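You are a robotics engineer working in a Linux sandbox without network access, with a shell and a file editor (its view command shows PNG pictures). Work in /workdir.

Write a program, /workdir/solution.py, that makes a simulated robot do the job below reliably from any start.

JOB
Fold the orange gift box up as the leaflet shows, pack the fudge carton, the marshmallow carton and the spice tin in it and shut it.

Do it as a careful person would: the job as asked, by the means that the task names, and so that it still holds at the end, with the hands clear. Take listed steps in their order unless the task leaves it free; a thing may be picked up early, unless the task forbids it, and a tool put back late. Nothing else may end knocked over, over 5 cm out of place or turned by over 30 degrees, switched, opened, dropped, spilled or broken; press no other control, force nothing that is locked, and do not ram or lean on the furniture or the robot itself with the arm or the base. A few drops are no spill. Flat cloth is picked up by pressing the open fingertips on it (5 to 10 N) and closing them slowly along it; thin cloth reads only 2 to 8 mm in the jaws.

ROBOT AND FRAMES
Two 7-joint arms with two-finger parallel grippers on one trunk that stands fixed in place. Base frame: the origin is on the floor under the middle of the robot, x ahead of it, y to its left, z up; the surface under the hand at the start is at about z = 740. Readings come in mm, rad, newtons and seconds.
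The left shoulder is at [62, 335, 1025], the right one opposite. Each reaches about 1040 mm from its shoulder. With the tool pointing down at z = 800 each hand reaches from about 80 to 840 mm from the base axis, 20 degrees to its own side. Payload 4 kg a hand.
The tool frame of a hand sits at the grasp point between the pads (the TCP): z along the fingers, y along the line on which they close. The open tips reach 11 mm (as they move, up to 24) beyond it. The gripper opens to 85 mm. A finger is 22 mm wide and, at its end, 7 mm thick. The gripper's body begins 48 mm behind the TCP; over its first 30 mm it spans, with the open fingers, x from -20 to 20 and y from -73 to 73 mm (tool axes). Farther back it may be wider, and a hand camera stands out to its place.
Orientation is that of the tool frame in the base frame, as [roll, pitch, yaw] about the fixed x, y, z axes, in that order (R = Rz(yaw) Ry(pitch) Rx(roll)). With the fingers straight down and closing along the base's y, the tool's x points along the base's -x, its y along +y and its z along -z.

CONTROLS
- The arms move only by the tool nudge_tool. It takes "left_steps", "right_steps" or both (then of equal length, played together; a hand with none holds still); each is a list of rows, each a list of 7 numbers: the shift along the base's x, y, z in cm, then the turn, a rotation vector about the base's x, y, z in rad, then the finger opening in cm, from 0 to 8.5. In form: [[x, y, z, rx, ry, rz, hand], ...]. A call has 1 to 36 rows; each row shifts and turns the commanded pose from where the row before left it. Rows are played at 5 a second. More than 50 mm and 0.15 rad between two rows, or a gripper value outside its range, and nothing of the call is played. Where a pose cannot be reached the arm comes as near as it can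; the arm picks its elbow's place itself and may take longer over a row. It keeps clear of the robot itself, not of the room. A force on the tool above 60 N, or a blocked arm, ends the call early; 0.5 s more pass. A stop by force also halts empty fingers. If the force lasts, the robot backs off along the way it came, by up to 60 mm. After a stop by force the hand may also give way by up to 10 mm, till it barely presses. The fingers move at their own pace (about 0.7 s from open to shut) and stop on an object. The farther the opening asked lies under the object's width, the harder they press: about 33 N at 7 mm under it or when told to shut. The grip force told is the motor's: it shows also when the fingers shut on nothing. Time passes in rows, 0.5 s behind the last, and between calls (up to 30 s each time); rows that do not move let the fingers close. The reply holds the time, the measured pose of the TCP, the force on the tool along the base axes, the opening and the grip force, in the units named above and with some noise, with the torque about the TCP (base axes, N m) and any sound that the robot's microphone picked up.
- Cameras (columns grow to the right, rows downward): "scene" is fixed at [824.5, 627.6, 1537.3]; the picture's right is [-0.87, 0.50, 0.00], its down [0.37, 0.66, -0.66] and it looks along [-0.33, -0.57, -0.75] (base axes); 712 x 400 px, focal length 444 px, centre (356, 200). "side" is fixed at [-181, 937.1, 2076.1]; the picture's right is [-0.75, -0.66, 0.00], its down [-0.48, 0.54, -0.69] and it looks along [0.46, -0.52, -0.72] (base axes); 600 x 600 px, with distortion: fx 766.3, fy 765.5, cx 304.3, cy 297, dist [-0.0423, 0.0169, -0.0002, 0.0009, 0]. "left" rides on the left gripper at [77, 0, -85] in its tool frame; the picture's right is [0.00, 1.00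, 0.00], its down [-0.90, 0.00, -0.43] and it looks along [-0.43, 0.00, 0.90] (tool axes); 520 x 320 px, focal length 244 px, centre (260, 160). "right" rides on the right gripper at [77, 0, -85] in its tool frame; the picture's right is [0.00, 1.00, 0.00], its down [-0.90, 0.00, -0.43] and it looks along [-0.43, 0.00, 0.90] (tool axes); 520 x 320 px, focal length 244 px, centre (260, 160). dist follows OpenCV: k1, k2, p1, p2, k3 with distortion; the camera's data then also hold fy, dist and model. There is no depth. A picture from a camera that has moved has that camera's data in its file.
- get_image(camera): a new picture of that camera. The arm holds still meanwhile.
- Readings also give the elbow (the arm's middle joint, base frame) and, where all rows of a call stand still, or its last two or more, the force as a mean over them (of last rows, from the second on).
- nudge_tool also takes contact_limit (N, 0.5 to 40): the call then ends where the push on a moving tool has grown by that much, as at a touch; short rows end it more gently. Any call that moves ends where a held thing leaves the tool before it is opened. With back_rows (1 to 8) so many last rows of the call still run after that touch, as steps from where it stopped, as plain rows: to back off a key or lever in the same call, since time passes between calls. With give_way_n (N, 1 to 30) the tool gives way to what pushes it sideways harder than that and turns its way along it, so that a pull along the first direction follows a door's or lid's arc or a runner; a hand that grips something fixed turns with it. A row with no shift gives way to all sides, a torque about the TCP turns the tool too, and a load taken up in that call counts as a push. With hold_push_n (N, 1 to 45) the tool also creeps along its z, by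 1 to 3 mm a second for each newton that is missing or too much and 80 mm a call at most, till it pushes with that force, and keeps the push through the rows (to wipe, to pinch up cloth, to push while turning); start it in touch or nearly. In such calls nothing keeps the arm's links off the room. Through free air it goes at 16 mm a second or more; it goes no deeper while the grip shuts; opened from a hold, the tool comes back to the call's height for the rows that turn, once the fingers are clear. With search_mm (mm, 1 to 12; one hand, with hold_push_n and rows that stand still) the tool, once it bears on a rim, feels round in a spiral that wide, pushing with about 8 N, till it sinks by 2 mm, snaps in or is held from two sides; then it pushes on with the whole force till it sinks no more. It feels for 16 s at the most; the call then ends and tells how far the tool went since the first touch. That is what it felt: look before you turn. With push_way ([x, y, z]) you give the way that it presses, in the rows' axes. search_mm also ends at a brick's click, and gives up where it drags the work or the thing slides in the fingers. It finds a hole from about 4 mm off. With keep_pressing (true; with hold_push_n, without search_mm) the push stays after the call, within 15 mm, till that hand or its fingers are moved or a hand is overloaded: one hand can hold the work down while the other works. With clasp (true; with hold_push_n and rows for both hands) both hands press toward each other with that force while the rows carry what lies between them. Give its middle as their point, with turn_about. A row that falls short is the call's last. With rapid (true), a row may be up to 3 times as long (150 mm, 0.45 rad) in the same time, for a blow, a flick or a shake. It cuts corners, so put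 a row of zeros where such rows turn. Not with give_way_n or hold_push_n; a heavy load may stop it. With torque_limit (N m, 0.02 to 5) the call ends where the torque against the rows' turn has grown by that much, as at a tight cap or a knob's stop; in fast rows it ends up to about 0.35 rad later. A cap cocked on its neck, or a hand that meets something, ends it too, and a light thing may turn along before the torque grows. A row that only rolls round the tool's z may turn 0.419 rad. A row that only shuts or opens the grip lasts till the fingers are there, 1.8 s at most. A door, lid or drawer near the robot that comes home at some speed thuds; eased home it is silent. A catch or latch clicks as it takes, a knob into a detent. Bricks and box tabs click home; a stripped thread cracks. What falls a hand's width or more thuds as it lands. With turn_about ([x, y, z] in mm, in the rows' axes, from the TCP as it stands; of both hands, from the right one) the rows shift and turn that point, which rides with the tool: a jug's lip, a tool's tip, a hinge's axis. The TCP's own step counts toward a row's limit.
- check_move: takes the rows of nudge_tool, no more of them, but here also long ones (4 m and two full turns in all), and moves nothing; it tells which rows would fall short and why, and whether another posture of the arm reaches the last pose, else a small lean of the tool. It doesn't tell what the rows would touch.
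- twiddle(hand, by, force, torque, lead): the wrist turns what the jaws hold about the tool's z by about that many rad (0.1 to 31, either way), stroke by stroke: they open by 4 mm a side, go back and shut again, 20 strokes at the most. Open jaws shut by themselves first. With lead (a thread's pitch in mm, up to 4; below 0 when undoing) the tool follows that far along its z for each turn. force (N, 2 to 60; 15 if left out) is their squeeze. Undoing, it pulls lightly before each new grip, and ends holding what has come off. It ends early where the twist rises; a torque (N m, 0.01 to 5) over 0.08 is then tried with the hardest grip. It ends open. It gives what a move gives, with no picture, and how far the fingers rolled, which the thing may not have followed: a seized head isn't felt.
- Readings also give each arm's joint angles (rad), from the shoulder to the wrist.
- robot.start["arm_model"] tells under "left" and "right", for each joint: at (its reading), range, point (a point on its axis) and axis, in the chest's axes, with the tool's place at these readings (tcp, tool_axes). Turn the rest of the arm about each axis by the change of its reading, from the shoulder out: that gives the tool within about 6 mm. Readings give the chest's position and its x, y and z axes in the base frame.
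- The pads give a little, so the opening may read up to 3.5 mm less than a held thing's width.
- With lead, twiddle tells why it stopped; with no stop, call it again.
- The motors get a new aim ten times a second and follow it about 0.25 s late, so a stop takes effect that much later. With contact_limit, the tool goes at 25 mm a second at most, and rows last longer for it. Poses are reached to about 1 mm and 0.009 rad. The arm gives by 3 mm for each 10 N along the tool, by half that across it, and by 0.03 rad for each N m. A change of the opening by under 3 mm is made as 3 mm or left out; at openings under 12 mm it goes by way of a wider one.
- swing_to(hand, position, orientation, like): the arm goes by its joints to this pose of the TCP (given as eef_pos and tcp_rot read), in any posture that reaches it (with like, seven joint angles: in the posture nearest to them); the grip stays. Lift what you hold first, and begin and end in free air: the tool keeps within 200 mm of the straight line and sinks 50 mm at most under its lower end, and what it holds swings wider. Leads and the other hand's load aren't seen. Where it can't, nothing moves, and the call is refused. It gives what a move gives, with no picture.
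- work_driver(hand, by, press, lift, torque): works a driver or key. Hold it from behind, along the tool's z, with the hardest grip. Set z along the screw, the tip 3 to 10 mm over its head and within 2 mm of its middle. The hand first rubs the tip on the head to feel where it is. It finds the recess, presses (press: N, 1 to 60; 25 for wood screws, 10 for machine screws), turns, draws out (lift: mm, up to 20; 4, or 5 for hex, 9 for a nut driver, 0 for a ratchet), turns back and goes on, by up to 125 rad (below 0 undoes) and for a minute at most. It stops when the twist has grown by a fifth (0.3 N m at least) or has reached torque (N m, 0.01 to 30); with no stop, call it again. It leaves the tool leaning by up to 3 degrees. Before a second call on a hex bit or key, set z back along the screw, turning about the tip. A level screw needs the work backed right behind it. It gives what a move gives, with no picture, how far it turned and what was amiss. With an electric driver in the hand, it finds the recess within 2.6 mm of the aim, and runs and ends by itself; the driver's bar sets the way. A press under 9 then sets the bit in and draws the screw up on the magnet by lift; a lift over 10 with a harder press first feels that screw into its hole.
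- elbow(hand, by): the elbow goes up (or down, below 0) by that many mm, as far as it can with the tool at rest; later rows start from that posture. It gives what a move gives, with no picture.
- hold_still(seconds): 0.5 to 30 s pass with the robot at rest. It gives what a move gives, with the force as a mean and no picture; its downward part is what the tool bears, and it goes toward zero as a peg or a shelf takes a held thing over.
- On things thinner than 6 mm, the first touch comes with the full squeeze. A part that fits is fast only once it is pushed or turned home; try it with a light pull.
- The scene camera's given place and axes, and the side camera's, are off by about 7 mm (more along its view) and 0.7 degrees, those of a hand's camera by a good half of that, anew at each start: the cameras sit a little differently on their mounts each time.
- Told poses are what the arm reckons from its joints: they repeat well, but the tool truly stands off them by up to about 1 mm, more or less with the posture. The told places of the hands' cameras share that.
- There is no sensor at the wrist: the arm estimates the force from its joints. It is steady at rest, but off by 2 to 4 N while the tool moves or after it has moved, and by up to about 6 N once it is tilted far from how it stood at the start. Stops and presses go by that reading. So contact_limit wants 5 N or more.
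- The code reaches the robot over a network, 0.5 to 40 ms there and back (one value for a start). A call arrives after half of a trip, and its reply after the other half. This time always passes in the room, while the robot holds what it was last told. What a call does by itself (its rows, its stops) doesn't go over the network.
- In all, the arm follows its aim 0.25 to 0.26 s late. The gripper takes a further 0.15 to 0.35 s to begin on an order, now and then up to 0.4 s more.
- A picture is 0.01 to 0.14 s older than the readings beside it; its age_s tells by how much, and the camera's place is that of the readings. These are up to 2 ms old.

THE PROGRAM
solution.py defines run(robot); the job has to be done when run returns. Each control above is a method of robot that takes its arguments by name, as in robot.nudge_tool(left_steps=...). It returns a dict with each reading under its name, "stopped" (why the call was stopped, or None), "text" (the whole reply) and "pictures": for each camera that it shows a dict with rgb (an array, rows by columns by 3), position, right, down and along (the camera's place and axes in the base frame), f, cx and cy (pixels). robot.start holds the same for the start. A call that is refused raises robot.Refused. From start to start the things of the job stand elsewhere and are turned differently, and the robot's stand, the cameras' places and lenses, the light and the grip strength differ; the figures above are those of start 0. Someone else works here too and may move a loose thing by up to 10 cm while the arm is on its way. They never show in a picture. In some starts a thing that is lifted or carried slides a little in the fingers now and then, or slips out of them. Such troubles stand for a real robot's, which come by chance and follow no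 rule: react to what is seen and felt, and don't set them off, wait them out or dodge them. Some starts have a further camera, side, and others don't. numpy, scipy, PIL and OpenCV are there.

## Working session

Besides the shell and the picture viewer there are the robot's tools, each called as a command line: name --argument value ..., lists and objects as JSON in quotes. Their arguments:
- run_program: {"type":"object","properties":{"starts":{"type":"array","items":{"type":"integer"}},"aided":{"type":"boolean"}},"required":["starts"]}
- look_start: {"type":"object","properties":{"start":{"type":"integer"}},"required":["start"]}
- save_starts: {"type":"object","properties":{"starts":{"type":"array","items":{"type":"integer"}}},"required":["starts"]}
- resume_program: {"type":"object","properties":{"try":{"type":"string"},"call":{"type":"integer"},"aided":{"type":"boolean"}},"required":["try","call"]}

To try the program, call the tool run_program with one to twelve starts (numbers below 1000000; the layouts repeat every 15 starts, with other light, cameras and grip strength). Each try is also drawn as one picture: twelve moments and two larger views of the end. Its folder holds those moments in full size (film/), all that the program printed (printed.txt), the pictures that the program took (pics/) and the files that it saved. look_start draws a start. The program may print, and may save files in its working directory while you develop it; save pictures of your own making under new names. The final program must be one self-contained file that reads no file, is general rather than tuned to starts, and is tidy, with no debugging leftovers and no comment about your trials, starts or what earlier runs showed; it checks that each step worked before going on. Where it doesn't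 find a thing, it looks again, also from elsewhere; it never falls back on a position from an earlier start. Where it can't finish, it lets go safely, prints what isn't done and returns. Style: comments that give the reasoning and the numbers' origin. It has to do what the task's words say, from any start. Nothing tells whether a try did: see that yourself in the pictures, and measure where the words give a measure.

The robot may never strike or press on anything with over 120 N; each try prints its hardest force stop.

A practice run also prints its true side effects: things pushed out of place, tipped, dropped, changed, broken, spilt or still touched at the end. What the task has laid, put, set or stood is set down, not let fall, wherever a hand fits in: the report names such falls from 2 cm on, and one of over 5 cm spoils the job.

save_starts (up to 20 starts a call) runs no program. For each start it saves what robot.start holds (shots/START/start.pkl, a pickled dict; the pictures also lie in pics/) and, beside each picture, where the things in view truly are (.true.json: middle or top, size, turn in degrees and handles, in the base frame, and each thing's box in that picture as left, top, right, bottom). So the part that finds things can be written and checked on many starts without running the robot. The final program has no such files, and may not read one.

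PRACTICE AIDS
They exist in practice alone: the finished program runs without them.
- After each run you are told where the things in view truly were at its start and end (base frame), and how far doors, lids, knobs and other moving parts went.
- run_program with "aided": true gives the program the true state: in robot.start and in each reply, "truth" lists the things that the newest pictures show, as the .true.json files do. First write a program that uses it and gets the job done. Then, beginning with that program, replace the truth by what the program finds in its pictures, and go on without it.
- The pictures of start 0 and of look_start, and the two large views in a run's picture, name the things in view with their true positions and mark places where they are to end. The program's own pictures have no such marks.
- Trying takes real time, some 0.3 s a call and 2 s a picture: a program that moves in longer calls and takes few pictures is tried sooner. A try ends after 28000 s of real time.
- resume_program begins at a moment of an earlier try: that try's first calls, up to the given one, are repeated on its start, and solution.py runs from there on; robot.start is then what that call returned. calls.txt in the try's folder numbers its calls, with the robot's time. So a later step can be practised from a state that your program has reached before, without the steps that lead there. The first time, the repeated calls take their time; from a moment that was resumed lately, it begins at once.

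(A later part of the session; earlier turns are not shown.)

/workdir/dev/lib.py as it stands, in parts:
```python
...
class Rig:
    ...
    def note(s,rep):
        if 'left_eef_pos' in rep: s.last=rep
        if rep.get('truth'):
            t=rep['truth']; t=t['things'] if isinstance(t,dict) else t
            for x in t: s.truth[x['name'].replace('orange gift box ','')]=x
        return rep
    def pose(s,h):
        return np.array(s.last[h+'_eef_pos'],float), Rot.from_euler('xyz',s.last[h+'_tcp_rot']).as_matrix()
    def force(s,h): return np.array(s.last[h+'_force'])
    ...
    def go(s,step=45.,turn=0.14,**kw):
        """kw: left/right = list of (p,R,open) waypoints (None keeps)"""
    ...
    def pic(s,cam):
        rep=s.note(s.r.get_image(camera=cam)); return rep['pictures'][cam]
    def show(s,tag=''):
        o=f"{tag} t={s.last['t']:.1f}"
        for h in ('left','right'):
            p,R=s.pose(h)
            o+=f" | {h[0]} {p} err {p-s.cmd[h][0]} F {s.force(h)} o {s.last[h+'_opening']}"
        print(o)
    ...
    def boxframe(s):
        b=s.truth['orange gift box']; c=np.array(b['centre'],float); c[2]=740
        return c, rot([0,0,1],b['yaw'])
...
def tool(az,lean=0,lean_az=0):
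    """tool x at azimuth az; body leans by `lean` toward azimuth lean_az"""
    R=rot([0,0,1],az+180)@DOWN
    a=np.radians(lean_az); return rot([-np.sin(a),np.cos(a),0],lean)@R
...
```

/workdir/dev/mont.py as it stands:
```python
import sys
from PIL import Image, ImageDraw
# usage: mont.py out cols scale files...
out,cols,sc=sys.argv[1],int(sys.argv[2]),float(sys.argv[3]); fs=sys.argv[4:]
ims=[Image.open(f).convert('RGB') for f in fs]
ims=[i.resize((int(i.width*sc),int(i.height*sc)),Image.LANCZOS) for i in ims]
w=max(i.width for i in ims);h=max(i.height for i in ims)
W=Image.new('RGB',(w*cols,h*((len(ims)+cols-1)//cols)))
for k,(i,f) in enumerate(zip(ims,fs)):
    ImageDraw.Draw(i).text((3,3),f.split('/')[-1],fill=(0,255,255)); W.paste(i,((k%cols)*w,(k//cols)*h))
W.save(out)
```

resume_program --try "runs/003_start0" --call 2 --aided true

```text
start 0: the program ran to its end; ended at 46 s after 18 calls; force stops 0; side effects: none; picture: runs/005_start0/film.png
truly, at the start (base frame, mm): orange gift box middle [525.0, 51.0, 741.0], turned -100.0 degrees; fudge carton middle [605.0, 407.0, 755.0], turned 167.0 degrees; orange gift box inside top [529.0, 50.0, 743.0], turned -100.0 degrees; marshmallow carton middle [453.0, 354.0, 756.0], turned -24.0 degrees; spice tin middle [722.0, -229.0, 756.0], turned -171.0 degrees; orange gift box left inner wall middle [559.0, 240.0, 741.0], turned to 0.0 degrees (shut 90.0, open 0.0); orange gift box left wall top middle [553.0, 208.0, 741.0], turned to 0.0 degrees (shut 90.0, open 0.0); orange gift box left front ear middle [459.0, 187.0, 741.0], turned to -0.0 degrees (shut 90.0, open 0.0); orange gift box left outer wall middle [548.0, 177.0, 741.0], turned to 0.0 degrees (shut 90.0, open 0.0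); orange gift box right inner wall middle [490.0, -137.0, 741.0], turned to 0.0 degrees (shut 90.0, open 0.0); orange gift box right wall top middle [496.0, -106.0, 741.0], turned to 0.0 degrees (shut 90.0, open 0.0); orange gift box right front ear middle [415.0, -53.0, 741.0], turned to -0.0 degrees (shut 90.0, open 0.0); orange gift box right outer wall middle [502.0, -74.0, 741.0], turned to 0.0 degrees (shut 90.0, open 0.0); orange gift box left back ear middle [634.0, 155.0, 741.0], turned to 0.0 degrees (shut 90.0, open 0.0); orange gift box right back ear middle [591.0, -85.0, 741.0], turned to 0.0 degrees (shut 90.0, open 0.0); orange gift box front wall middle [436.0, 67.0, 741.0], turned to 0.0 degrees (shut 90.0, open 0.0)
truly, at the end (base frame, mm): orange gift box middle [525.0, 51.0, 741.0], turned -100.0 degrees; fudge carton middle [605.0, 407.0, 755.0], turned 167.0 degrees; orange gift box inside top [529.0, 50.0, 743.0], turned -100.0 degrees; marshmallow carton middle [453.0, 354.0, 756.0], turned -24.0 degrees; spice tin middle [722.0, -229.0, 756.0], turned -171.0 degrees; orange gift box right outer wall middle [502.0, -74.0, 741.0], turned to 0.0 degrees (shut 90.0, open 0.0); orange gift box right back ear middle [591.0, -85.0, 741.0], turned to 0.0 degrees (shut 90.0, open 0.0); orange gift box right wall top middle [496.0, -106.0, 741.0], turned to 0.0 degrees (shut 90.0, open 0.0); orange gift box right inner wall middle [490.0, -137.0, 741.0], turned to 0.0 degrees (shut 90.0, open 0.0); orange gift box back wall middle [614.0, 35.0, 741.0], turned to -0.0 degrees (shut 90.0, open 0.0); orange gift box right front ear middle [415.0, -53.0, 741.0], turned to -0.0 degrees (shut 90.0, open 0.0); orange gift box right lid wing middle [683.0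, -88.0, 741.0], turned to 0.0 degrees (shut 90.0, open 0.0); orange gift box front wall middle [436.0, 67.0, 741.0], turned to 0.0 degrees (shut 90.0, open 0.0); orange gift box lid middle [701.0, 19.0, 741.0], turned to -0.0 degrees (shut 90.0, open 0.0); orange gift box left outer wall middle [548.0, 177.0, 741.0], turned to 0.0 degrees (shut 90.0, open 0.0); orange gift box left back ear middle [634.0, 155.0, 741.0], turned to 0.0 degrees (shut 90.0, open 0.0)
truly, parts that move: orange gift box left inner wall turns from 90 (shut) to 0 (open) degrees: 0 at the start, 0 to 0 on the way, 0 at the end; orange gift box left wall top turns from 90 (shut) to 0 (open) degrees: 0 at the start, 0 to 0 on the way, 0 at the end; orange gift box left front ear turns from 90 (shut) to 0 (open) degrees: -0 at the start, -0 to -0 on the way, -0 at the end; orange gift box left outer wall turns from 90 (shut) to 0 (open) degrees: 0 at the start, 0 to 0 on the way, 0 at the end; orange gift box right inner wall turns from 90 (shut) to 0 (open) degrees: 0 at the start, 0 to 0 on the way, 0 at the end; orange gift box right wall top turns from 90 (shut) to 0 (open) degrees: 0 at the start, 0 to 0 on the way, 0 at the end; orange gift box right front ear turns from 90 (shut) to 0 (open) degrees: -0 at the start, -0 to -0 on the way, -0 at the end; orange gift box right outer wall turns from 90 (shut) to 0 (open) degrees: 0 at the start, 0 to 0 on the way, 0 at the end
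swing right [-0.64, 1.63, -1.06, 1.58, -0.55, 0.77, 2.35] 0.0
 t=30.8 | l [ 550.    -4.5 1016.3] err [ 0.  -1.  -0.2] F [-0.8  0.5  0.6] o 85.0 | r [549.7 -49.9 860.5] err [-0.3  0.1  0.5] F [1.  2.5 0. ] o 0.0
 t=36.7 | l [ 549.7   -4.1 1015.9] err [-0.3 -0.6 -0.6] F [-1.1  1.4  0.6] o 85.0 | r [549.9 -50.1 860. ] err [-0.1 -0.1  0. ] F [-1.1  2.1  0.2] o 0.0
 t=40.3 | l [ 549.7   -4.1 1015.9] err [-0.3 -0.6 -0.6] F [0.1 1.  1.3] o 85.0 | r [550.1 -50.3 859.9] err [ 0.1 -0.3 -0.1] F [-0.4  1.8 -0.3] o 20.6
 t=41.4 | l [550.    7.8 889.9] err [ 0.  -0.1 -0.2] F [ 0.  -0.4  2.3] o 85.0 | r [550.1 -50.3 859.9] err [ 0.1 -0.3 -0.1] F [ 0.   1.5 -0.2] o 20.6
 t=44.4 | l [549.3   7.8 889.8] err [-0.7 -0.1 -0.3] F [-0.4 -0.7  1.9] o 85.0 | r [550.1 -50.  859.7] err [ 0.1  0.  -0.3] F [-1.1  1.9  0.7] o 20.6
 t=46.1 | l [549.3   7.7 889.9] err [-0.7 -0.2 -0.2] F [-0.4 -0.8  1.8] o 85.0 | r [550.1 -50.3 859.6] err [ 0.1 -0.3 -0.4] F [0.3 2.2 0.1] o 20.6
```

```bash
cd /workdir; P=runs/005_start0/pics; ls $P | tr '\n' ' '; python3 dev/mont.py /tmp/a.png 3 1.2 $(ls $P/*_left.png | tail -7) $(ls $P/*scene.png | tail -1)
```

```text
009_left.json 009_left.png 012_left.json 012_left.png 014_left.json 014_left.png 016_left.json 016_left.png 020_left.json 020_left.png 022_left.json 022_left.png 025_left.json 025_left.png 026_scene.json 026_scene.png 
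```

View /tmp/a.png

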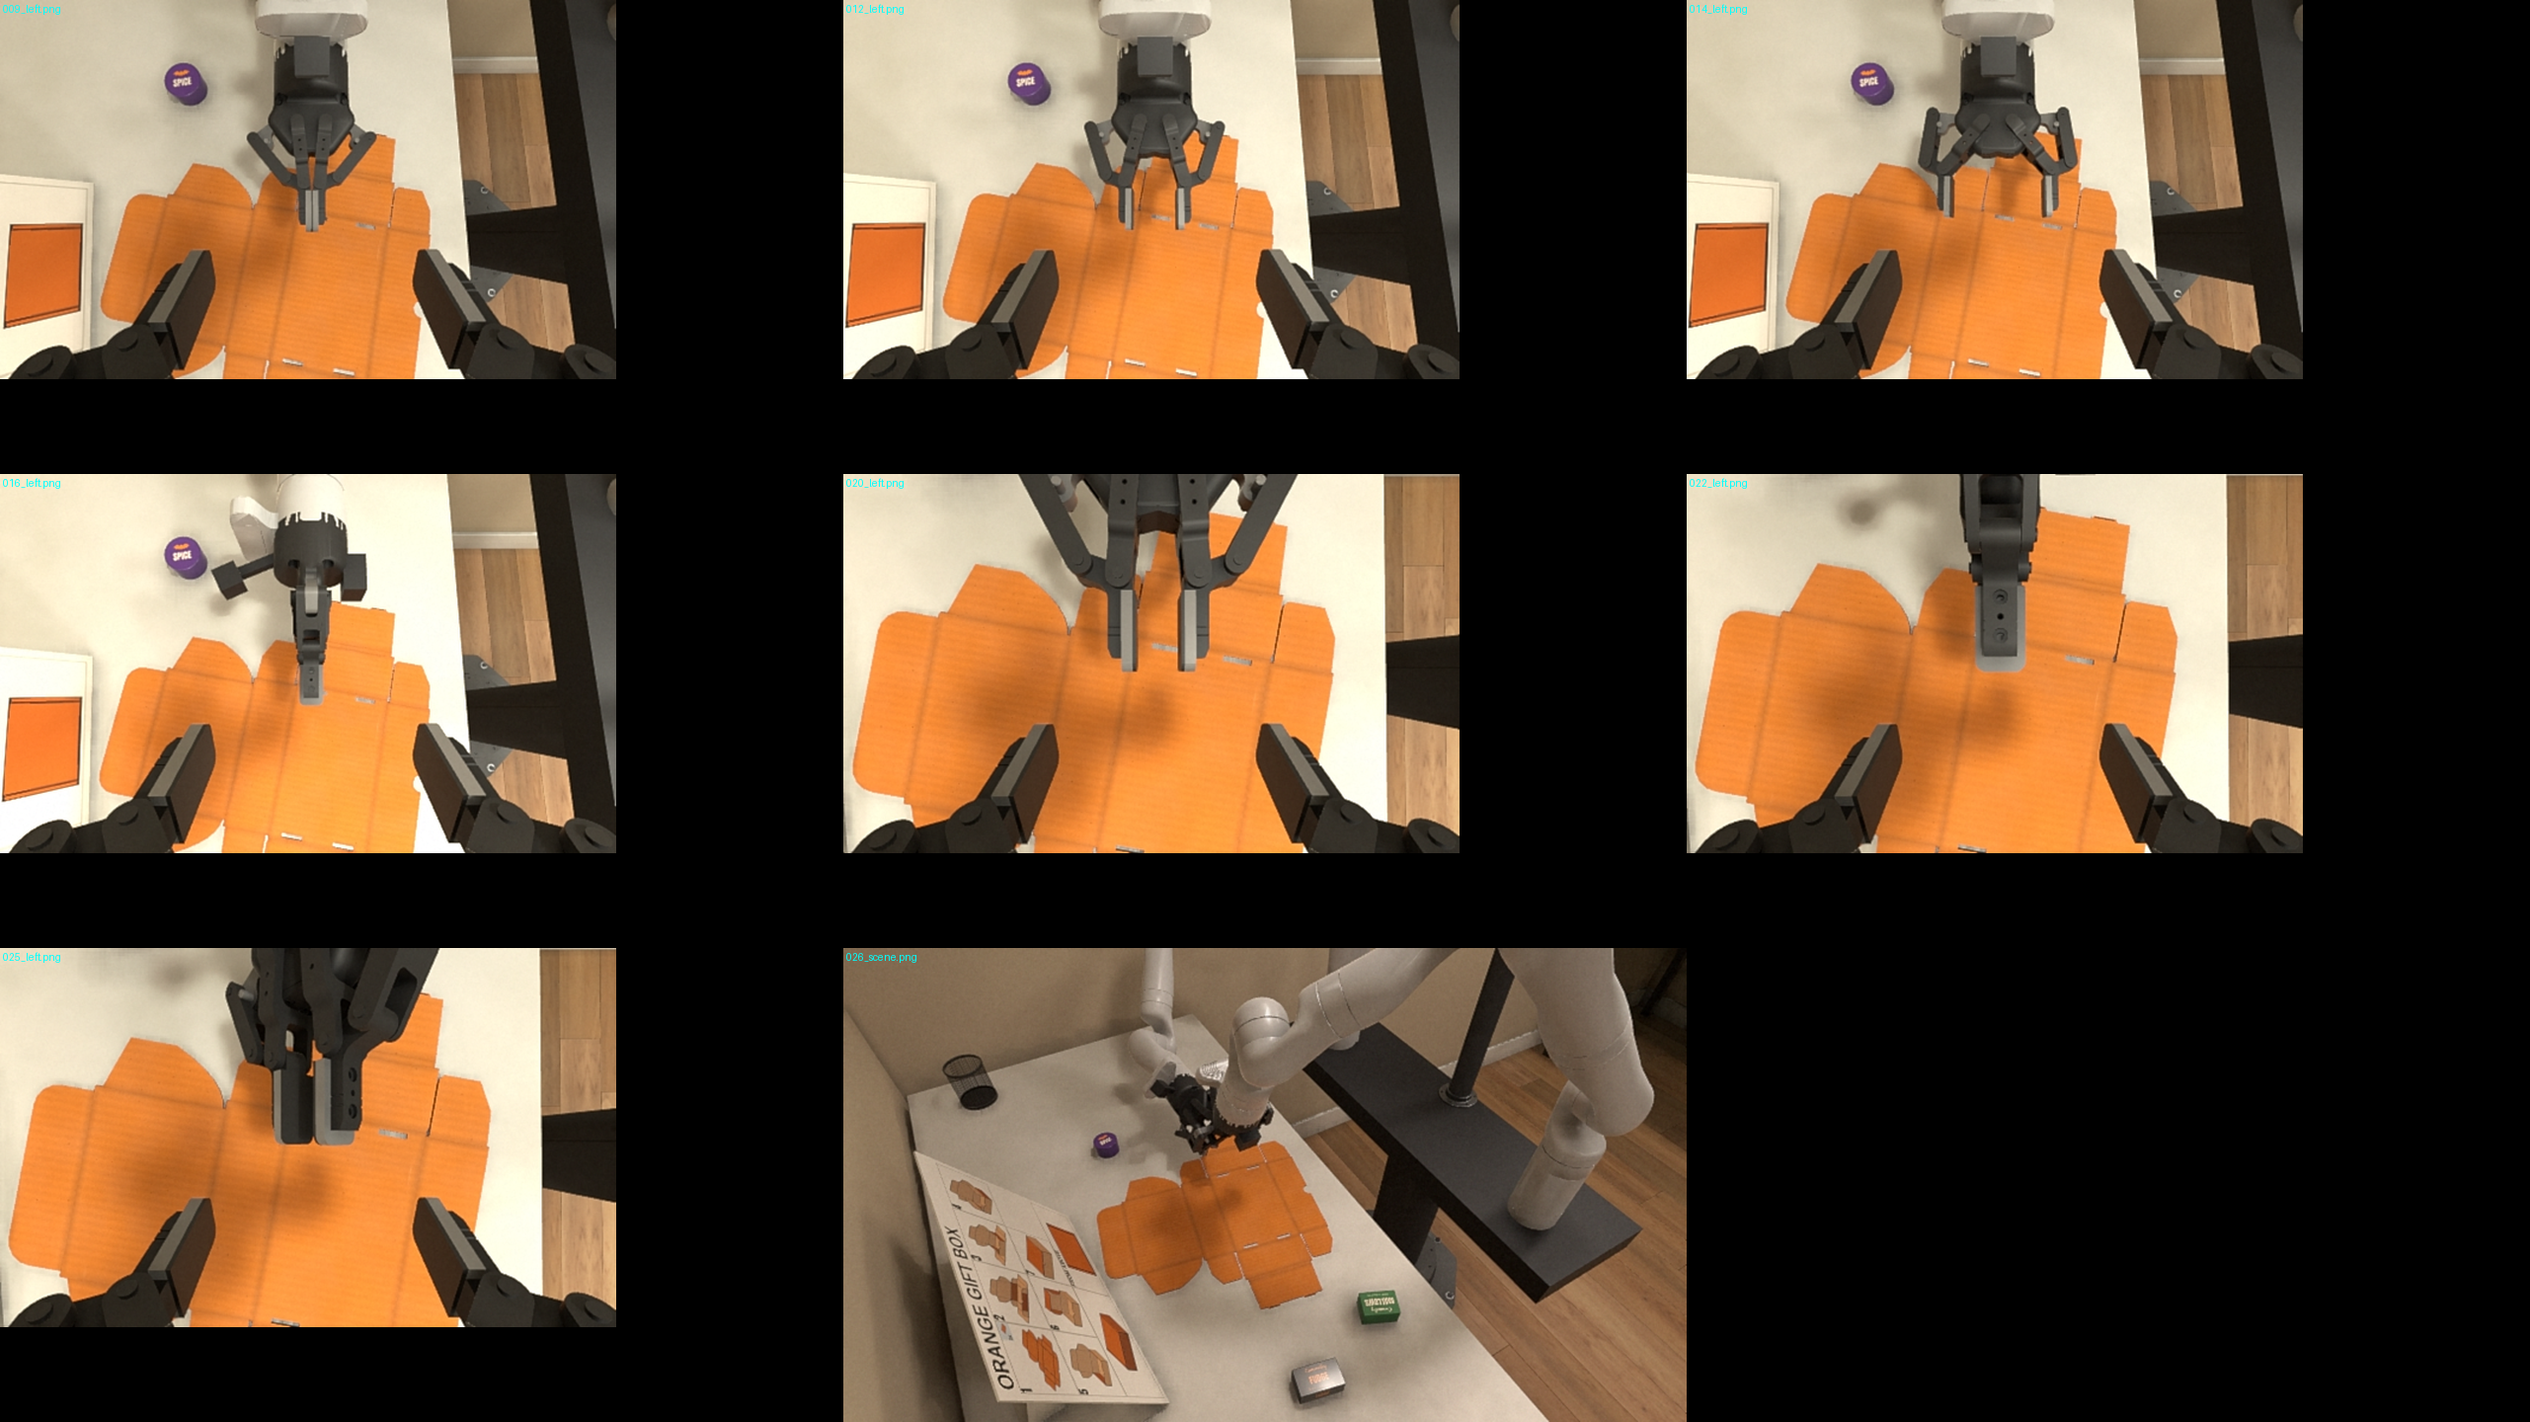

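```bash
cd /workdir/dev; cat >> lib.py <<'E'
def tiplen(o): 
    # four-bar: link 57 mm
    return 24-(math.sqrt(57**2-6**2)-math.sqrt(57**2-(o/2-6)**2))
E
cat > e5.py <<'E'
def run(robot):
    g=Rig(robot)
    c,B=g.boxframe(); U,V,Z=B.T; az=np.degrees(np.arctan2(V[1],V[0]))
    W=lambda u,v,z: c+B@np.array([u,v,z],float)
    RR=tool(az-90,7,az+180)
    sg=np.sign(RR[:,1]@-V); off=np.array([0,sg*42.5,11.])
    tip=lambda p: p-RR@off
    def ang(): return g.truth['front wall']['now'], g.truth['orange gift box']['centre']
    def sh(t):
        p,R=g.pose('right'); print(t,'tip',B.T@(p+R@off-c),'F',B.T@g.force('right'),'FL',B.T@g.force('left'),g.last['right_opening'],ang())
    g.go(right=[(g.cmd['right'][0]+[0,0,40],None,None),(tip(W(55,-128,40)),RR,85)])
    for z in (8,4,2,1,0):
        g.go(right=(tip(W(55,-125,z)),RR,85)); sh(f'z {z}')
    for d in (122,120,119,118,117,116,115,114):
        g.go(right=(tip(W(55,-d,0.8)),RR,85)); sh(f'v {d}')
        if (g.force('right')@V)<-7: break
    L=d-61.5
    for a in (3,6,10,15,20,30,40,50,60):
        r=np.radians(a)
        g.go(right=(tip(W(55,-61.5-L*np.cos(r),0.8+L*np.sin(r)*0.9)),RR,85)); sh(f'a {a}')
    g.pic('right')
    g.go(right=(tip(W(55,-125,50)),RR,85)); sh('off')
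    g.note(robot.hold_still(seconds=5)); sh('5s')
E
cat lib.py e5.py > ../solution.py
```

```text
(no output)
```

resume_program --try "runs/003_start0" --call 21 --aided true

```text
start 0: the program ran to its end; ended at 61 s after 26 calls; force stops 0; side effects: gift box is still touched; picture: runs/006_start0/film.png
truly, at the start (base frame, mm): orange gift box middle [525.0, 51.0, 741.0], turned -100.0 degrees; fudge carton middle [605.0, 407.0, 755.0], turned 167.0 degrees; orange gift box inside top [529.0, 50.0, 743.0], turned -100.0 degrees; marshmallow carton middle [453.0, 354.0, 756.0], turned -24.0 degrees; spice tin middle [722.0, -229.0, 756.0], turned -171.0 degrees; orange gift box left inner wall middle [559.0, 240.0, 741.0], turned to 0.0 degrees (shut 90.0, open 0.0); orange gift box left wall top middle [553.0, 208.0, 741.0], turned to 0.0 degrees (shut 90.0, open 0.0); orange gift box left front ear middle [459.0, 187.0, 741.0], turned to -0.0 degrees (shut 90.0, open 0.0); orange gift box left outer wall middle [548.0, 177.0, 741.0], turned to 0.0 degrees (shut 90.0, open 0.0); orange gift box right inner wall middle [490.0, -137.0, 741.0], turned to 0.0 degrees (shut 90.0, open 0.0); orange gift box right wall top middle [496.0, -106.0, 741.0], turned to 0.0 degrees (shut 90.0, open 0.0); orange gift box right front ear middle [415.0, -53.0, 741.0], turned to -0.0 degrees (shut 90.0, open 0.0); orange gift box right outer wall middle [502.0, -74.0, 741.0], turned to 0.0 degrees (shut 90.0, open 0.0); orange gift box left back ear middle [634.0, 155.0, 741.0], turned to 0.0 degrees (shut 90.0, open 0.0); orange gift box right back ear middle [591.0, -85.0, 741.0], turned to 0.0 degrees (shut 90.0, open 0.0); orange gift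 box front wall middle [436.0, 67.0, 741.0], turned to 0.0 degrees (shut 90.0, open 0.0)
truly, at the end (base frame, mm): orange gift box middle [525.0, 51.0, 741.0], turned -100.0 degrees; fudge carton middle [605.0, 407.0, 755.0], turned 167.0 degrees; marshmallow carton middle [453.0, 354.0, 756.0], turned -24.0 degrees; spice tin middle [722.0, -229.0, 756.0], turned -171.0 degrees; orange gift box left outer wall middle [548.0, 176.0, 741.0], turned to 0.0 degrees (shut 90.0, open 0.0); orange gift box front wall middle [436.0, 67.0, 741.0], turned to 0.0 degrees (shut 90.0, open 0.0); orange gift box back wall middle [614.0, 35.0, 741.0], turned to 0.0 degrees (shut 90.0, open 0.0); orange gift box right front ear middle [415.0, -53.0, 742.0], turned to -0.0 degrees (shut 90.0, open 0.0); orange gift box left back ear middle [635.0, 155.0, 742.0], turned to 0.0 degrees (shut 90.0, open 0.0); orange gift box left wall top middle [554.0, 208.0, 742.0], turned to -0.0 degrees (shut 90.0, open 0.0); orange gift box right outer wall middle [502.0, -74.0, 741.0], turned to 0.0 degrees (shut 90.0, open 0.0); orange gift box left front ear middle [459.0, 187.0, 742.0], turned to 0.0 degrees (shut 90.0, open 0.0); orange gift box left inner wall middle [559.0, 240.0, 742.0], turned to -0.0 degrees (shut 90.0, open 0.0); orange gift box right wall top middle [496.0, -106.0, 742.0], turned to -0.0 degrees (shut 90.0, open 0.0); orange gift box lid middle [702.0, 19.0, 742.0], turned to -0.0 degrees (shut 90.0, open 0.0); orange gift box right inner wall middle [491.0, -138.0, 742.0], turned to -0.0 degrees (shut 90.0, open 0.0)
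truly, parts that move: orange gift box left inner wall turns from 90 (shut) to 0 (open) degrees: 0 at the start, 0 to 0 on the way, -0 at the end; orange gift box left wall top turns from 90 (shut) to 0 (open) degrees: 0 at the start, 0 to 0 on the way, -0 at the end; orange gift box left front ear turns from 90 (shut) to 0 (open) degrees: -0 at the start, -0 to -0 on the way, 0 at the end; orange gift box left outer wall turns from 90 (shut) to 0 (open) degrees: 0 at the start, 0 to 0 on the way, 0 at the end; orange gift box right inner wall turns from 90 (shut) to 0 (open) degrees: 0 at the start, 0 to 0 on the way, -0 at the end; orange gift box right wall top turns from 90 (shut) to 0 (open) degrees: 0 at the start, 0 to 0 on the way, -0 at the end; orange gift box right front ear turns from 90 (shut) to 0 (open) degrees: -0 at the start, -0 to -0 on the way, -0 at the end; orange gift box right outer wall turns from 90 (shut) to 0 (open) degrees: 0 at the start, 0 to 0 on the way, 0 at the end
z 8 tip [  55.4 -124.9    8.4] F [-0.5 -0.3  1. ] FL [-2.  -4.6 15.2] 85.0 (0.0, [525.0, 51.0, 741.0])
z 4 tip [  55.4 -125.4    3.8] F [-1.7  0.5  2.3] FL [-1.9 -4.5 15.1] 85.0 (0.0, [525.0, 51.0, 741.0])
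z 2 tip [  55.4 -125.6    1.9] F [-0.6  0.8  1.7] FL [-2.1 -4.5 15.3] 85.0 (0.0, [525.0, 51.0, 741.0])
z 1 tip [  55.3 -125.9    1.2] F [-0.6  0.5  1.9] FL [-2.1 -4.5 15.2] 85.0 (0.0, [525.0, 51.0, 741.0])
z 0 tip [  55.7 -125.1    0.5] F [-0.3  0.9  1.7] FL [-2.1 -4.5 15.1] 85.0 (0.0, [525.0, 51.0, 741.0])
v 122 tip [  55.3 -122.1    0.7] F [-0.9  0.3  1.3] FL [-2.  -4.3 15.2] 85.0 (0.0, [525.0, 51.0, 741.0])
v 120 tip [  54.9 -119.9    0.8] F [-1.2 -0.4  0.4] FL [-2.  -4.5 15.1] 85.0 (0.0, [525.0, 51.0, 741.0])
v 119 tip [  55.4 -119.8    0.8] F [-1.1 -0.4  0.5] FL [-2.  -4.4 15.2] 85.0 (0.0, [525.0, 51.0, 741.0])
v 118 tip [  55.  -119.5    0.9] F [-0.2 -2.2  0.6] FL [-2.1 -4.3 15.1] 85.0 (0.0, [525.0, 51.0, 741.0])
v 117 tip [  54.2 -116.7    2.9] F [-0.6 -0.7  2.4] FL [-2.  -4.3 15.6] 85.0 (0.0, [525.0, 51.0, 741.0])
v 116 tip [  54.4 -115.9    3.1] F [-1.5 -2.   2.5] FL [-2.  -4.1 15.6] 85.0 (0.0, [525.0, 51.0, 741.0])
v 115 tip [  54.5 -114.9    3.1] F [-0.6 -2.4  2.8] FL [-1.9 -4.2 15.4] 85.0 (-0.0, [525.0, 51.0, 741.0])
v 114 tip [  54.3 -114.3    3. ] F [-1.5 -2.3  3.1] FL [-1.9 -4.1 15.4] 85.0 (-0.0, [525.0, 51.0, 741.0])
a 3 tip [  55.8 -113.1    3.4] F [-1.2 -0.4 -0.1] FL [-1.9 -4.3 15.2] 85.0 (0.0, [525.0, 51.0, 741.0])
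a 6 tip [  55.7 -114.     5.8] F [-1.3  0.5 -0.5] FL [-1.8 -4.2 15.3] 85.0 (0.0, [525.0, 51.0, 741.0])
a 10 tip [  54.9 -113.1    9.2] F [-0.4 -0.4 -1.6] FL [-1.9 -4.1 15.3] 85.0 (0.0, [525.0, 51.0, 741.0])
a 15 tip [  55.  -112.    13.5] F [ 0.4  0.2 -1.5] FL [-1.9 -4.1 15.2] 85.0 (0.0, [525.0, 51.0, 741.0])
a 20 tip [  55. -111.   17.] F [-0.3 -0.1  0.2] FL [-1.9 -4.2 15.5] 85.0 (0.0, [525.0, 51.0, 741.0])
a 30 tip [  54.9 -106.9   25. ] F [-0.1 -0.4 -1. ] FL [-1.9 -4.1 15.3] 85.0 (0.0, [525.0, 51.0, 741.0])
a 40 tip [  55.  -101.4   32. ] F [-1.8 -0.7 -2.2] FL [-2.  -4.2 15.5] 85.0 (0.0, [525.0, 51.0, 741.0])
a 50 tip [ 56.  -94.9  37.3] F [-1.4 -1.3 -1.5] FL [-1.9 -4.2 15.4] 85.0 (0.0, [525.0, 51.0, 741.0])
a 60 tip [ 55.  -87.7  42. ] F [-0.9  0.4  0.9] FL [-1.9 -4.3 15.5] 85.0 (0.0, [525.0, 51.0, 741.0])
off tip [  55.  -125.1   50.1] F [-0.5 -0.2  0.6] FL [-2.  -3.9 15.1] 85.0 (0.0, [525.0, 51.0, 741.0])
5s tip [  54.7 -124.8   50.3] F [ 0.1 -0.4  0.2] FL [-1.9 -4.1 15.3] 85.0 (0.0, [525.0, 51.0, 741.0])
```

```bash
cd /workdir/dev; cat > e6.py <<'E'
def run(robot):
    g=Rig(robot)
    c,B=g.boxframe(); U,V,Z=B.T; az=np.degrees(np.arctan2(V[1],V[0]))
    W=lambda u,v,z: c+B@np.array([u,v,z],float)
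    def ang(): return g.truth['front wall']['now'], g.truth['orange gift box']['centre']
    def trial(name,RR,off,o,z0,ds,ups):
        print(name)
        tip=lambda p: p-RR@off
        def sh(t):
            p,R=g.pose('right'); print(' ',t,'tip',B.T@(p+R@off-c),'F',B.T@g.force('right'),'FL',B.T@g.force('left'),ang())
        g.go(right=[(g.cmd['right'][0]+[0,0,40],None,None),(tip(W(55,-128,40)),RR,o),(tip(W(55,-124,6)),RR,o)])
        g.go(right=(tip(W(55,-123,z0)),RR,o)); sh('down')
        for d in ds:
            g.go(right=(tip(W(55,-d,z0)),RR,o)); sh(f'v {d}')
        for dz,dv in ups:
            g.go(right=(tip(W(55,-d+dv,z0+dz)),RR,o)); sh(f'up {dz}')
    RR=tool(az-90,3,az+180); sg=np.sign(RR[:,1]@-V)
    trial('pad pressed',RR,np.array([0,sg*42.5,11.]),85,-1.5,(120,118,117,116,115),[(2,0),(4,0),(7,0.3),(12,1)])
    RR=tool(az+180-1e-3) if False else tool(az)
    trial('side vertical',RR,np.array([11,0,24.]),0,-1.0,(120,118,117,116,115),[(2,0),(4,0),(7,0.3),(12,1)])
    RR=tool(az,15,az)
    trial('side overhang',RR,np.array([11,0,24.]),0,-1.0,(120,118,117,116,115),[(2,0),(4,0),(7,0.3),(12,1)])
E
cat lib.py e6.py > ../solution.py
```

```text
(no output)
```

resume_program --try "runs/003_start0" --call 21 --aided true

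```text
start 0: the program ran to its end; ended at 65 s after 33 calls; force stops 0; side effects: gift box is still touched; picture: runs/007_start0/film.png
truly, at the start (base frame, mm): orange gift box middle [525.0, 51.0, 741.0], turned -100.0 degrees; fudge carton middle [605.0, 407.0, 755.0], turned 167.0 degrees; orange gift box inside top [529.0, 50.0, 743.0], turned -100.0 degrees; marshmallow carton middle [453.0, 354.0, 756.0], turned -24.0 degrees; spice tin middle [722.0, -229.0, 756.0], turned -171.0 degrees; orange gift box left inner wall middle [559.0, 240.0, 741.0], turned to 0.0 degrees (shut 90.0, open 0.0); orange gift box left wall top middle [553.0, 208.0, 741.0], turned to 0.0 degrees (shut 90.0, open 0.0); orange gift box left front ear middle [459.0, 187.0, 741.0], turned to -0.0 degrees (shut 90.0, open 0.0); orange gift box left outer wall middle [548.0, 177.0, 741.0], turned to 0.0 degrees (shut 90.0, open 0.0); orange gift box right inner wall middle [490.0, -137.0, 741.0], turned to 0.0 degrees (shut 90.0, open 0.0); orange gift box right wall top middle [496.0, -106.0, 741.0], turned to 0.0 degrees (shut 90.0, open 0.0); orange gift box right front ear middle [415.0, -53.0, 741.0], turned to -0.0 degrees (shut 90.0, open 0.0); orange gift box right outer wall middle [502.0, -74.0, 741.0], turned to 0.0 degrees (shut 90.0, open 0.0); orange gift box left back ear middle [634.0, 155.0, 741.0], turned to 0.0 degrees (shut 90.0, open 0.0); orange gift box right back ear middle [591.0, -85.0, 741.0], turned to 0.0 degrees (shut 90.0, open 0.0); orange gift box front wall middle [436.0, 67.0, 741.0], turned to 0.0 degrees (shut 90.0, open 0.0)
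truly, at the end (base frame, mm): orange gift box middle [528.0, 50.0, 741.0], turned -99.0 degrees; fudge carton middle [605.0, 407.0, 755.0], turned 167.0 degrees; marshmallow carton middle [453.0, 354.0, 756.0], turned -24.0 degrees; spice tin middle [722.0, -229.0, 756.0], turned -171.0 degrees; orange gift box front wall middle [439.0, 64.0, 742.0], turned to 0.9 degrees (shut 90.0, open 0.0); orange gift box left outer wall middle [548.0, 176.0, 741.0], turned to 0.0 degrees (shut 90.0, open 0.0); orange gift box right front ear middle [420.0, -57.0, 742.0], turned to 0.0 degrees (shut 90.0, open 0.0); orange gift box back wall middle [617.0, 36.0, 741.0], turned to 0.0 degrees (shut 90.0, open 0.0); orange gift box left back ear middle [635.0, 157.0, 742.0], turned to 0.0 degrees (shut 90.0, open 0.0); orange gift box left wall top middle [553.0, 208.0, 742.0], turned to -0.0 degrees (shut 90.0, open 0.0); orange gift box left front ear middle [459.0, 185.0, 742.0], turned to 0.0 degrees (shut 90.0, open 0.0); orange gift box left inner wall middle [558.0, 239.0, 742.0], turned to -0.0 degrees (shut 90.0, open 0.0); orange gift box right outer wall middle [508.0, -76.0, 742.0], turned to 0.0 degrees (shut 90.0, open 0.0); orange gift box right wall top middle [502.0, -108.0, 742.0], turned to -0.0 degrees (shut 90.0, open 0.0); orange gift box lid middle [705.0, 22.0, 742.0], turned to -0.0 degrees (shut 90.0, open 0.0); orange gift box left lid wing middle [723.0, 128.0, 742.0], turned to 0.0 degrees (shut 90.0, open 0.0)
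truly, parts that move: orange gift box left inner wall turns from 90 (shut) to 0 (open) degrees: 0 at the start, 0 to 0 on the way, -0 at the end; orange gift box left wall top turns from 90 (shut) to 0 (open) degrees: 0 at the start, 0 to 0 on the way, -0 at the end; orange gift box left front ear turns from 90 (shut) to 0 (open) degrees: -0 at the start, -0 to -0 on the way, 0 at the end; orange gift box left outer wall turns from 90 (shut) to 0 (open) degrees: 0 at the start, 0 to 0 on the way, 0 at the end; orange gift box right inner wall turns from 90 (shut) to 0 (open) degrees: 0 at the start, 0 to 0 on the way, -0 at the end; orange gift box right wall top turns from 90 (shut) to 0 (open) degrees: 0 at the start, 0 to 0 on the way, -0 at the end; orange gift box right front ear turns from 90 (shut) to 0 (open) degrees: -0 at the start, -0 to -0 on the way, 0 at the end; orange gift box right outer wall turns from 90 (shut) to 0 (open) degrees: 0 at the start, 0 to 0 on the way, 0 at the end
 13.5] (0.0, [526.0, 51.0, 741.0])
  up 2 tip [  56.  -117.3    0.3] F [ 0.4 -3.9  0.8] FL [-0.7 -1.9 13.8] (0.0, [526.0, 51.0, 741.0])
  up 4 tip [  56.3 -117.     0.8] F [ 0.4 -4.4 -0.2] FL [-0.8 -1.5 13.6] (0.6, [527.0, 51.0, 741.0])
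  up 7 tip [  56.1 -116.5    4. ] F [ 0.6 -4.  -1.9] FL [-0.7 -1.3 13.4] (3.3, [527.0, 50.0, 741.0])
  up 12 tip [  55.4 -113.5   10.6] F [-0.5 -0.3 -0.3] FL [-0.7 -1.2 13.5] (0.9, [527.0, 50.0, 741.0])
side vertical
  down tip [  55.  -123.6    0.2] F [-0.8 -0.6  2.4] FL [-0.5 -1.3 13.4] (0.9, [527.0, 50.0, 741.0])
  v 120 tip [  54.6 -120.8    0.1] F [-1.  -1.6  2.6] FL [-0.6 -1.3 13.4] (0.9, [527.0, 50.0, 741.0])
  v 118 tip [  54.7 -118.7   -0.1] F [-1.9 -2.4  3.3] FL [-0.6 -1.3 13.4] (0.9, [527.0, 50.0, 741.0])
  v 117 tip [  54.8 -117.6    0. ] F [-2.1 -1.9  2.7] FL [-0.6 -1.3 13.4] (0.9, [527.0, 50.0, 741.0])
  v 116 tip [  54.9 -116.9   -0.1] F [-1.2 -2.9  4.1] FL [-0.6 -1.1 13.2] (0.9, [527.0, 50.0, 741.0])
  v 115 tip [  54.8 -116.8   -0.1] F [-1.2 -4.6  3.9] FL [-0.6 -1.2 13.3] (0.9, [527.0, 50.0, 741.0])
  up 2 tip [  55.3 -116.3    0. ] F [-1.8 -3.9  0.7] FL [-0.9 -0.8 12.6] (0.7, [527.0, 50.0, 741.0])
  up 4 tip [  55.1 -116.3    2.2] F [-1.3 -3.3 -2.1] FL [-0.7 -0.5 12.8] (2.6, [527.0, 50.0, 741.0])
  up 7 tip [  55.2 -116.4    5.1] F [-1.1 -2.8 -1.1] FL [-0.8 -0.5 13. ] (3.6, [527.0, 50.0, 741.0])
  up 12 tip [  55.  -113.3   10.7] F [-0.3  0.  -0.2] FL [-0.7 -0.1 12.9] (0.9, [528.0, 50.0, 741.0])
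side overhang
  down tip [  55.3 -123.6    0.1] F [-1.1 -0.3  2.6] FL [-0.7 -0.1 12.8] (0.9, [528.0, 50.0, 741.0])
  v 120 tip [  55.2 -121.1    0.1] F [-1.8 -2.6  1.8] FL [-0.6 -0.1 12.8] (0.9, [528.0, 50.0, 741.0])
  v 118 tip [  54.6 -119.3    0.1] F [-0.9 -2.8  2.1] FL [-0.6 -0.  13. ] (0.9, [528.0, 50.0, 741.0])
  v 117 tip [  55.2 -118.     0.2] F [-1.5 -2.7  2.9] FL [-0.7 -0.  12.8] (0.9, [528.0, 50.0, 741.0])
  v 116 tip [  54.7 -116.9    0.1] F [-1.2 -2.6  3.5] FL [-0.7 -0.  12.9] (0.8, [528.0, 50.0, 741.0])
  v 115 tip [  54.8 -116.9    0.1] F [-2.2 -3.8  3. ] FL [-0.7  0.1 12.9] (0.8, [528.0, 50.0, 741.0])
  up 2 tip [  55.2 -116.5    0.5] F [-1.2 -3.2 -0.4] FL [-0.7  0.1 12.9] (0.7, [528.0, 50.0, 741.0])
  up 4 tip [  55.2 -116.1    3. ] F [-0.7 -1.3 -1.1] FL [-0.7  0.1 12.7] (0.9, [528.0, 50.0, 741.0])
  up 7 tip [  55.5 -114.8    6.7] F [-1.2  0.3 -1.2] FL [-0.7  0.1 12.8] (0.9, [528.0, 50.0, 741.0])
  up 12 tip [  55.1 -113.6   10.9] F [-0.8  1.  -1. ] FL [-0.6 -0.  12.9] (0.9, [528.0, 50.0, 741.0])
```

```bash
cd /workdir/dev; cat > e7.py <<'E'
def run(robot):
    g=Rig(robot)
    c,B=g.boxframe(); U,V,Z=B.T; az=np.degrees(np.arctan2(V[1],V[0]))
    W=lambda u,v,z: c+B@np.array([u,v,z],float)
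    def ang(): b=g.truth['orange gift box']; return g.truth['front wall']['now'], b['centre'],b['yaw'],b['tilt']
    RL=tool(az+90,35,az+45); tl=lambda p: p-RL[:,2]*24
    g.go(left=[(tl(W(-40,10,20)),RL,0),(tl(W(20,10,20)),RL,0),(tl(W(20,10,8)),RL,0)]); g.go(left=(tl(W(20,10,-7)),RL,0),step=4); g.show()
    RR=tool(az-90,3,az+180); sg=np.sign(RR[:,1]@-V); off=np.array([0,sg*42.5,11.])
    def at(v,z,lean=3,u=40):
        R=tool(az-90,lean,az+180); return (W(u,v,z)-R@off,R,85)
    def sh(t):
        p,R=g.pose('right'); print(' ',t,'tip',B.T@(p+R@off-c),'F',B.T@g.force('right'),'FL',B.T@g.force('left'),ang())
    g.go(right=[(g.cmd['right'][0]+[0,0,40],None,None),at(-128,40),at(-124,6)])
    g.go(right=at(-123,-1.5)); sh('down')
    for d in (119,117,116):
        g.go(right=at(-d,-1.5)); sh(f'v {d}')
    for v,z,l in [(-115.5,2,3),(-115,5,5),(-114.5,8,10),(-114,12,15),(-113,16,20),(-111,21,25)]:
        g.go(right=at(v,z,l)); sh(f'up {z}')
    g.go(right=at(-130,21,25)); sh('released')
    g.go(right=[at(-130,5,30)]); sh('low')
    if ang()[0]<8: return
    for a in (30,45,60,75,90,105,120,135):
        r=np.radians(a); L=45
        f=lambda a,lean: at(-61.5-L*np.cos(np.radians(a))-1.5*np.sin(np.radians(a)),1.5+L*np.sin(np.radians(a))-1.5*np.cos(np.radians(a)),lean)
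        a0=max(ang()[0]-8,8)
        g.go(right=[f(x,35) for x in np.linspace(a0,a,6)]); sh(f'push {a}')
        g.go(right=[f(x,35) for x in np.linspace(a,max(a-50,8),4)]); sh('   back')
    g.note(robot.hold_still(seconds=5)); sh('5s')
    g.note(robot.hold_still(seconds=10)); sh('15s'); g.pic('scene')
E
cat lib.py e7.py > ../solution.py
```

```text
(no output)
```

resume_program --try "runs/003_start0" --call 21 --aided true

```text
start 0: the program ran to its end; ended at 52 s after 15 calls; force stops 0; side effects: gift box is still touched; picture: runs/008_start0/film.png
truly, at the start (base frame, mm): orange gift box middle [525.0, 51.0, 741.0], turned -100.0 degrees; fudge carton middle [605.0, 407.0, 755.0], turned 167.0 degrees; orange gift box inside top [529.0, 50.0, 743.0], turned -100.0 degrees; marshmallow carton middle [453.0, 354.0, 756.0], turned -24.0 degrees; spice tin middle [722.0, -229.0, 756.0], turned -171.0 degrees; orange gift box left inner wall middle [559.0, 240.0, 741.0], turned to 0.0 degrees (shut 90.0, open 0.0); orange gift box left wall top middle [553.0, 208.0, 741.0], turned to 0.0 degrees (shut 90.0, open 0.0); orange gift box left front ear middle [459.0, 187.0, 741.0], turned to -0.0 degrees (shut 90.0, open 0.0); orange gift box left outer wall middle [548.0, 177.0, 741.0], turned to 0.0 degrees (shut 90.0, open 0.0); orange gift box right inner wall middle [490.0, -137.0, 741.0], turned to 0.0 degrees (shut 90.0, open 0.0); orange gift box right wall top middle [496.0, -106.0, 741.0], turned to 0.0 degrees (shut 90.0, open 0.0); orange gift box right front ear middle [415.0, -53.0, 741.0], turned to -0.0 degrees (shut 90.0, open 0.0); orange gift box right outer wall middle [502.0, -74.0, 741.0], turned to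 0.0 degrees (shut 90.0, open 0.0); orange gift box left back ear middle [634.0, 155.0, 741.0], turned to 0.0 degrees (shut 90.0, open 0.0); orange gift box right back ear middle [591.0, -85.0, 741.0], turned to 0.0 degrees (shut 90.0, open 0.0); orange gift box front wall middle [436.0, 67.0, 741.0], turned to 0.0 degrees (shut 90.0, open 0.0)
truly, at the end (base frame, mm): orange gift box middle [526.0, 50.0, 741.0], turned -100.0 degrees; fudge carton middle [605.0, 407.0, 755.0], turned 167.0 degrees; orange gift box inside top [530.0, 49.0, 743.0], turned -100.0 degrees; marshmallow carton middle [453.0, 354.0, 756.0], turned -24.0 degrees; spice tin middle [722.0, -229.0, 756.0], turned -171.0 degrees; orange gift box front wall middle [438.0, 66.0, 742.0], turned to 0.6 degrees (shut 90.0, open 0.0); orange gift box back wall middle [616.0, 34.0, 742.0], turned to 0.1 degrees (shut 90.0, open 0.0); orange gift box right front ear middle [417.0, -55.0, 742.0], turned to 0.0 degrees (shut 90.0, open 0.0); orange gift box right outer wall middle [504.0, -76.0, 741.0], turned to 0.0 degrees (shut 90.0, open 0.0); orange gift box right back ear middle [593.0, -86.0, 742.0], turned to 0.1 degrees (shut 90.0, open 0.0); orange gift box left outer wall middle [549.0, 175.0, 742.0], turned to 0.2 degrees (shut 90.0, open 0.0); orange gift box left back ear middle [636.0, 155.0, 742.0], turned to 0.0 degrees (shut 90.0, open 0.0); orange gift box right wall top middle [498.0, -107.0, 742.0], turned to -0.0 degrees (shut 90.0, open 0.0); orange gift box lid middle [703.0, 18.0, 742.0], turned to -0.0 degrees (shut 90.0, open 0.0); orange gift box left front ear middle [460.0, 186.0, 742.0], turned to 0.0 degrees (shut 90.0, open 0.0); orange gift box left wall top middle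 [555.0, 207.0, 742.0], turned to -0.0 degrees (shut 90.0, open 0.0)
truly, parts that move: orange gift box left inner wall turns from 90 (shut) to 0 (open) degrees: 0 at the start, 0 to 0 on the way, -0 at the end; orange gift box left wall top turns from 90 (shut) to 0 (open) degrees: 0 at the start, 0 to 0 on the way, -0 at the end; orange gift box left front ear turns from 90 (shut) to 0 (open) degrees: -0 at the start, -0 to -0 on the way, 0 at the end; orange gift box left outer wall turns from 90 (shut) to 0 (open) degrees: 0 at the start, 0 to 0.2 on the way, 0.2 at the end; orange gift box right inner wall turns from 90 (shut) to 0 (open) degrees: 0 at the start, 0 to 0 on the way, -0 at the end; orange gift box right wall top turns from 90 (shut) to 0 (open) degrees: 0 at the start, 0 to 0 on the way, -0 at the end; orange gift box right front ear turns from 90 (shut) to 0 (open) degrees: -0 at the start, -0 to -0 on the way, 0 at the end; orange gift box right outer wall turns from 90 (shut) to 0 (open) degrees: 0 at the start, 0 to 0 on the way, 0 at the end
 t=40.1 | l [542.8  36.6 766.9] err [ 0.1 -0.9 14.2] F [-9.   6.1 37.8] o 0.0 | r [382.4  25.5 765.4] err [-0.6 -0.1  0.5] F [1.  1.6 0.9] o 0.0
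  down tip [  40.1 -123.3    0.2] F [-1.   0.   3.9] FL [ -4.5 -10.   37.9] (0.0, [525.0, 51.0, 741.0], -100.0, 0)
  v 119 tip [  40.4 -119.7    0.3] F [-1.  -1.3  2.9] FL [-4.4 -9.9 38.1] (0.0, [525.0, 51.0, 741.0], -100.0, 0)
  v 117 tip [  40.3 -119.3    0.2] F [-0.4 -3.3  3.2] FL [ -4.8 -10.2  38. ] (0.0, [525.0, 51.0, 741.0], -100.0, 0)
  v 116 tip [  40.3 -119.4    0.2] F [-0.7 -4.5  3.4] FL [ -4.7 -10.1  38.3] (0.0, [525.0, 51.0, 741.0], -100.0, 0)
  up 2 tip [  40.6 -119.1    1.1] F [-0.7 -4.  -0.1] FL [-4.4 -9.9 38.2] (1.0, [525.0, 51.0, 741.0], -100.0, 0)
  up 5 tip [  40.7 -118.2    4.1] F [-0.7 -4.1 -2.1] FL [-4.2 -9.1 37.9] (3.8, [525.0, 50.0, 741.0], -100.0, 0)
  up 8 tip [  40.2 -114.3    8.2] F [-0.4  0.3  0. ] FL [-2.9 -7.4 37.5] (0.6, [526.0, 50.0, 741.0], -100.0, 0)
  up 12 tip [  41.  -114.    12.5] F [-1.2 -0.2 -0.9] FL [-2.6 -7.  37.1] (0.6, [526.0, 50.0, 741.0], -100.0, 0)
  up 16 tip [  39.9 -113.2   16.1] F [-0.7  0.6  0.5] FL [-2.7 -7.  37.3] (0.6, [526.0, 50.0, 741.0], -100.0, 0)
  up 21 tip [  39.5 -111.3   21.3] F [-0.5 -0.8  0.4] FL [-2.9 -7.1 37.5] (0.6, [526.0, 50.0, 741.0], -100.0, 0)
  released tip [  40.1 -130.    20.9] F [-1.4  1.5 -1. ] FL [-2.7 -7.  37.5] (0.6, [526.0, 50.0, 741.0], -100.0, 0)
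  low tip [  39.9 -129.2    5.2] F [ 0.1 -0.1  0.5] FL [-2.7 -6.9 37.1] (0.6, [526.0, 50.0, 741.0], -100.0, 0)
```

```bash
cd /workdir; cat $(ls -d runs/* | tail -1)/printed.txt | cut -c1-220
```

```text
 t=40.1 | l [542.8  36.6 766.9] err [ 0.1 -0.9 14.2] F [-9.   6.1 37.8] o 0.0 | r [382.4  25.5 765.4] err [-0.6 -0.1  0.5] F [1.  1.6 0.9] o 0.0
  down tip [  40.1 -123.3    0.2] F [-1.   0.   3.9] FL [ -4.5 -10.   37.9] (0.0, [525.0, 51.0, 741.0], -100.0, 0)
  v 119 tip [  40.4 -119.7    0.3] F [-1.  -1.3  2.9] FL [-4.4 -9.9 38.1] (0.0, [525.0, 51.0, 741.0], -100.0, 0)
  v 117 tip [  40.3 -119.3    0.2] F [-0.4 -3.3  3.2] FL [ -4.8 -10.2  38. ] (0.0, [525.0, 51.0, 741.0], -100.0, 0)
  v 116 tip [  40.3 -119.4    0.2] F [-0.7 -4.5  3.4] FL [ -4.7 -10.1  38.3] (0.0, [525.0, 51.0, 741.0], -100.0, 0)
  up 2 tip [  40.6 -119.1    1.1] F [-0.7 -4.  -0.1] FL [-4.4 -9.9 38.2] (1.0, [525.0, 51.0, 741.0], -100.0, 0)
  up 5 tip [  40.7 -118.2    4.1] F [-0.7 -4.1 -2.1] FL [-4.2 -9.1 37.9] (3.8, [525.0, 50.0, 741.0], -100.0, 0)
  up 8 tip [  40.2 -114.3    8.2] F [-0.4  0.3  0. ] FL [-2.9 -7.4 37.5] (0.6, [526.0, 50.0, 741.0], -100.0, 0)
  up 12 tip [  41.  -114.    12.5] F [-1.2 -0.2 -0.9] FL [-2.6 -7.  37.1] (0.6, [526.0, 50.0, 741.0], -100.0, 0)
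  up 16 tip [  39.9 -113.2   16.1] F [-0.7  0.6  0.5] FL [-2.7 -7.  37.3] (0.6, [526.0, 50.0, 741.0], -100.0, 0)
  up 21 tip [  39.5 -111.3   21.3] F [-0.5 -0.8  0.4] FL [-2.9 -7.1 37.5] (0.6, [526.0, 50.0, 741.0], -100.0, 0)
  released tip [  40.1 -130.    20.9] F [-1.4  1.5 -1. ] FL [-2.7 -7.  37.5] (0.6, [526.0, 50.0, 741.0], -100.0, 0)
  low tip [  39.9 -129.2    5.2] F [ 0.1 -0.1  0.5] FL [-2.7 -6.9 37.1] (0.6, [526.0, 50.0, 741.0], -100.0, 0)
```

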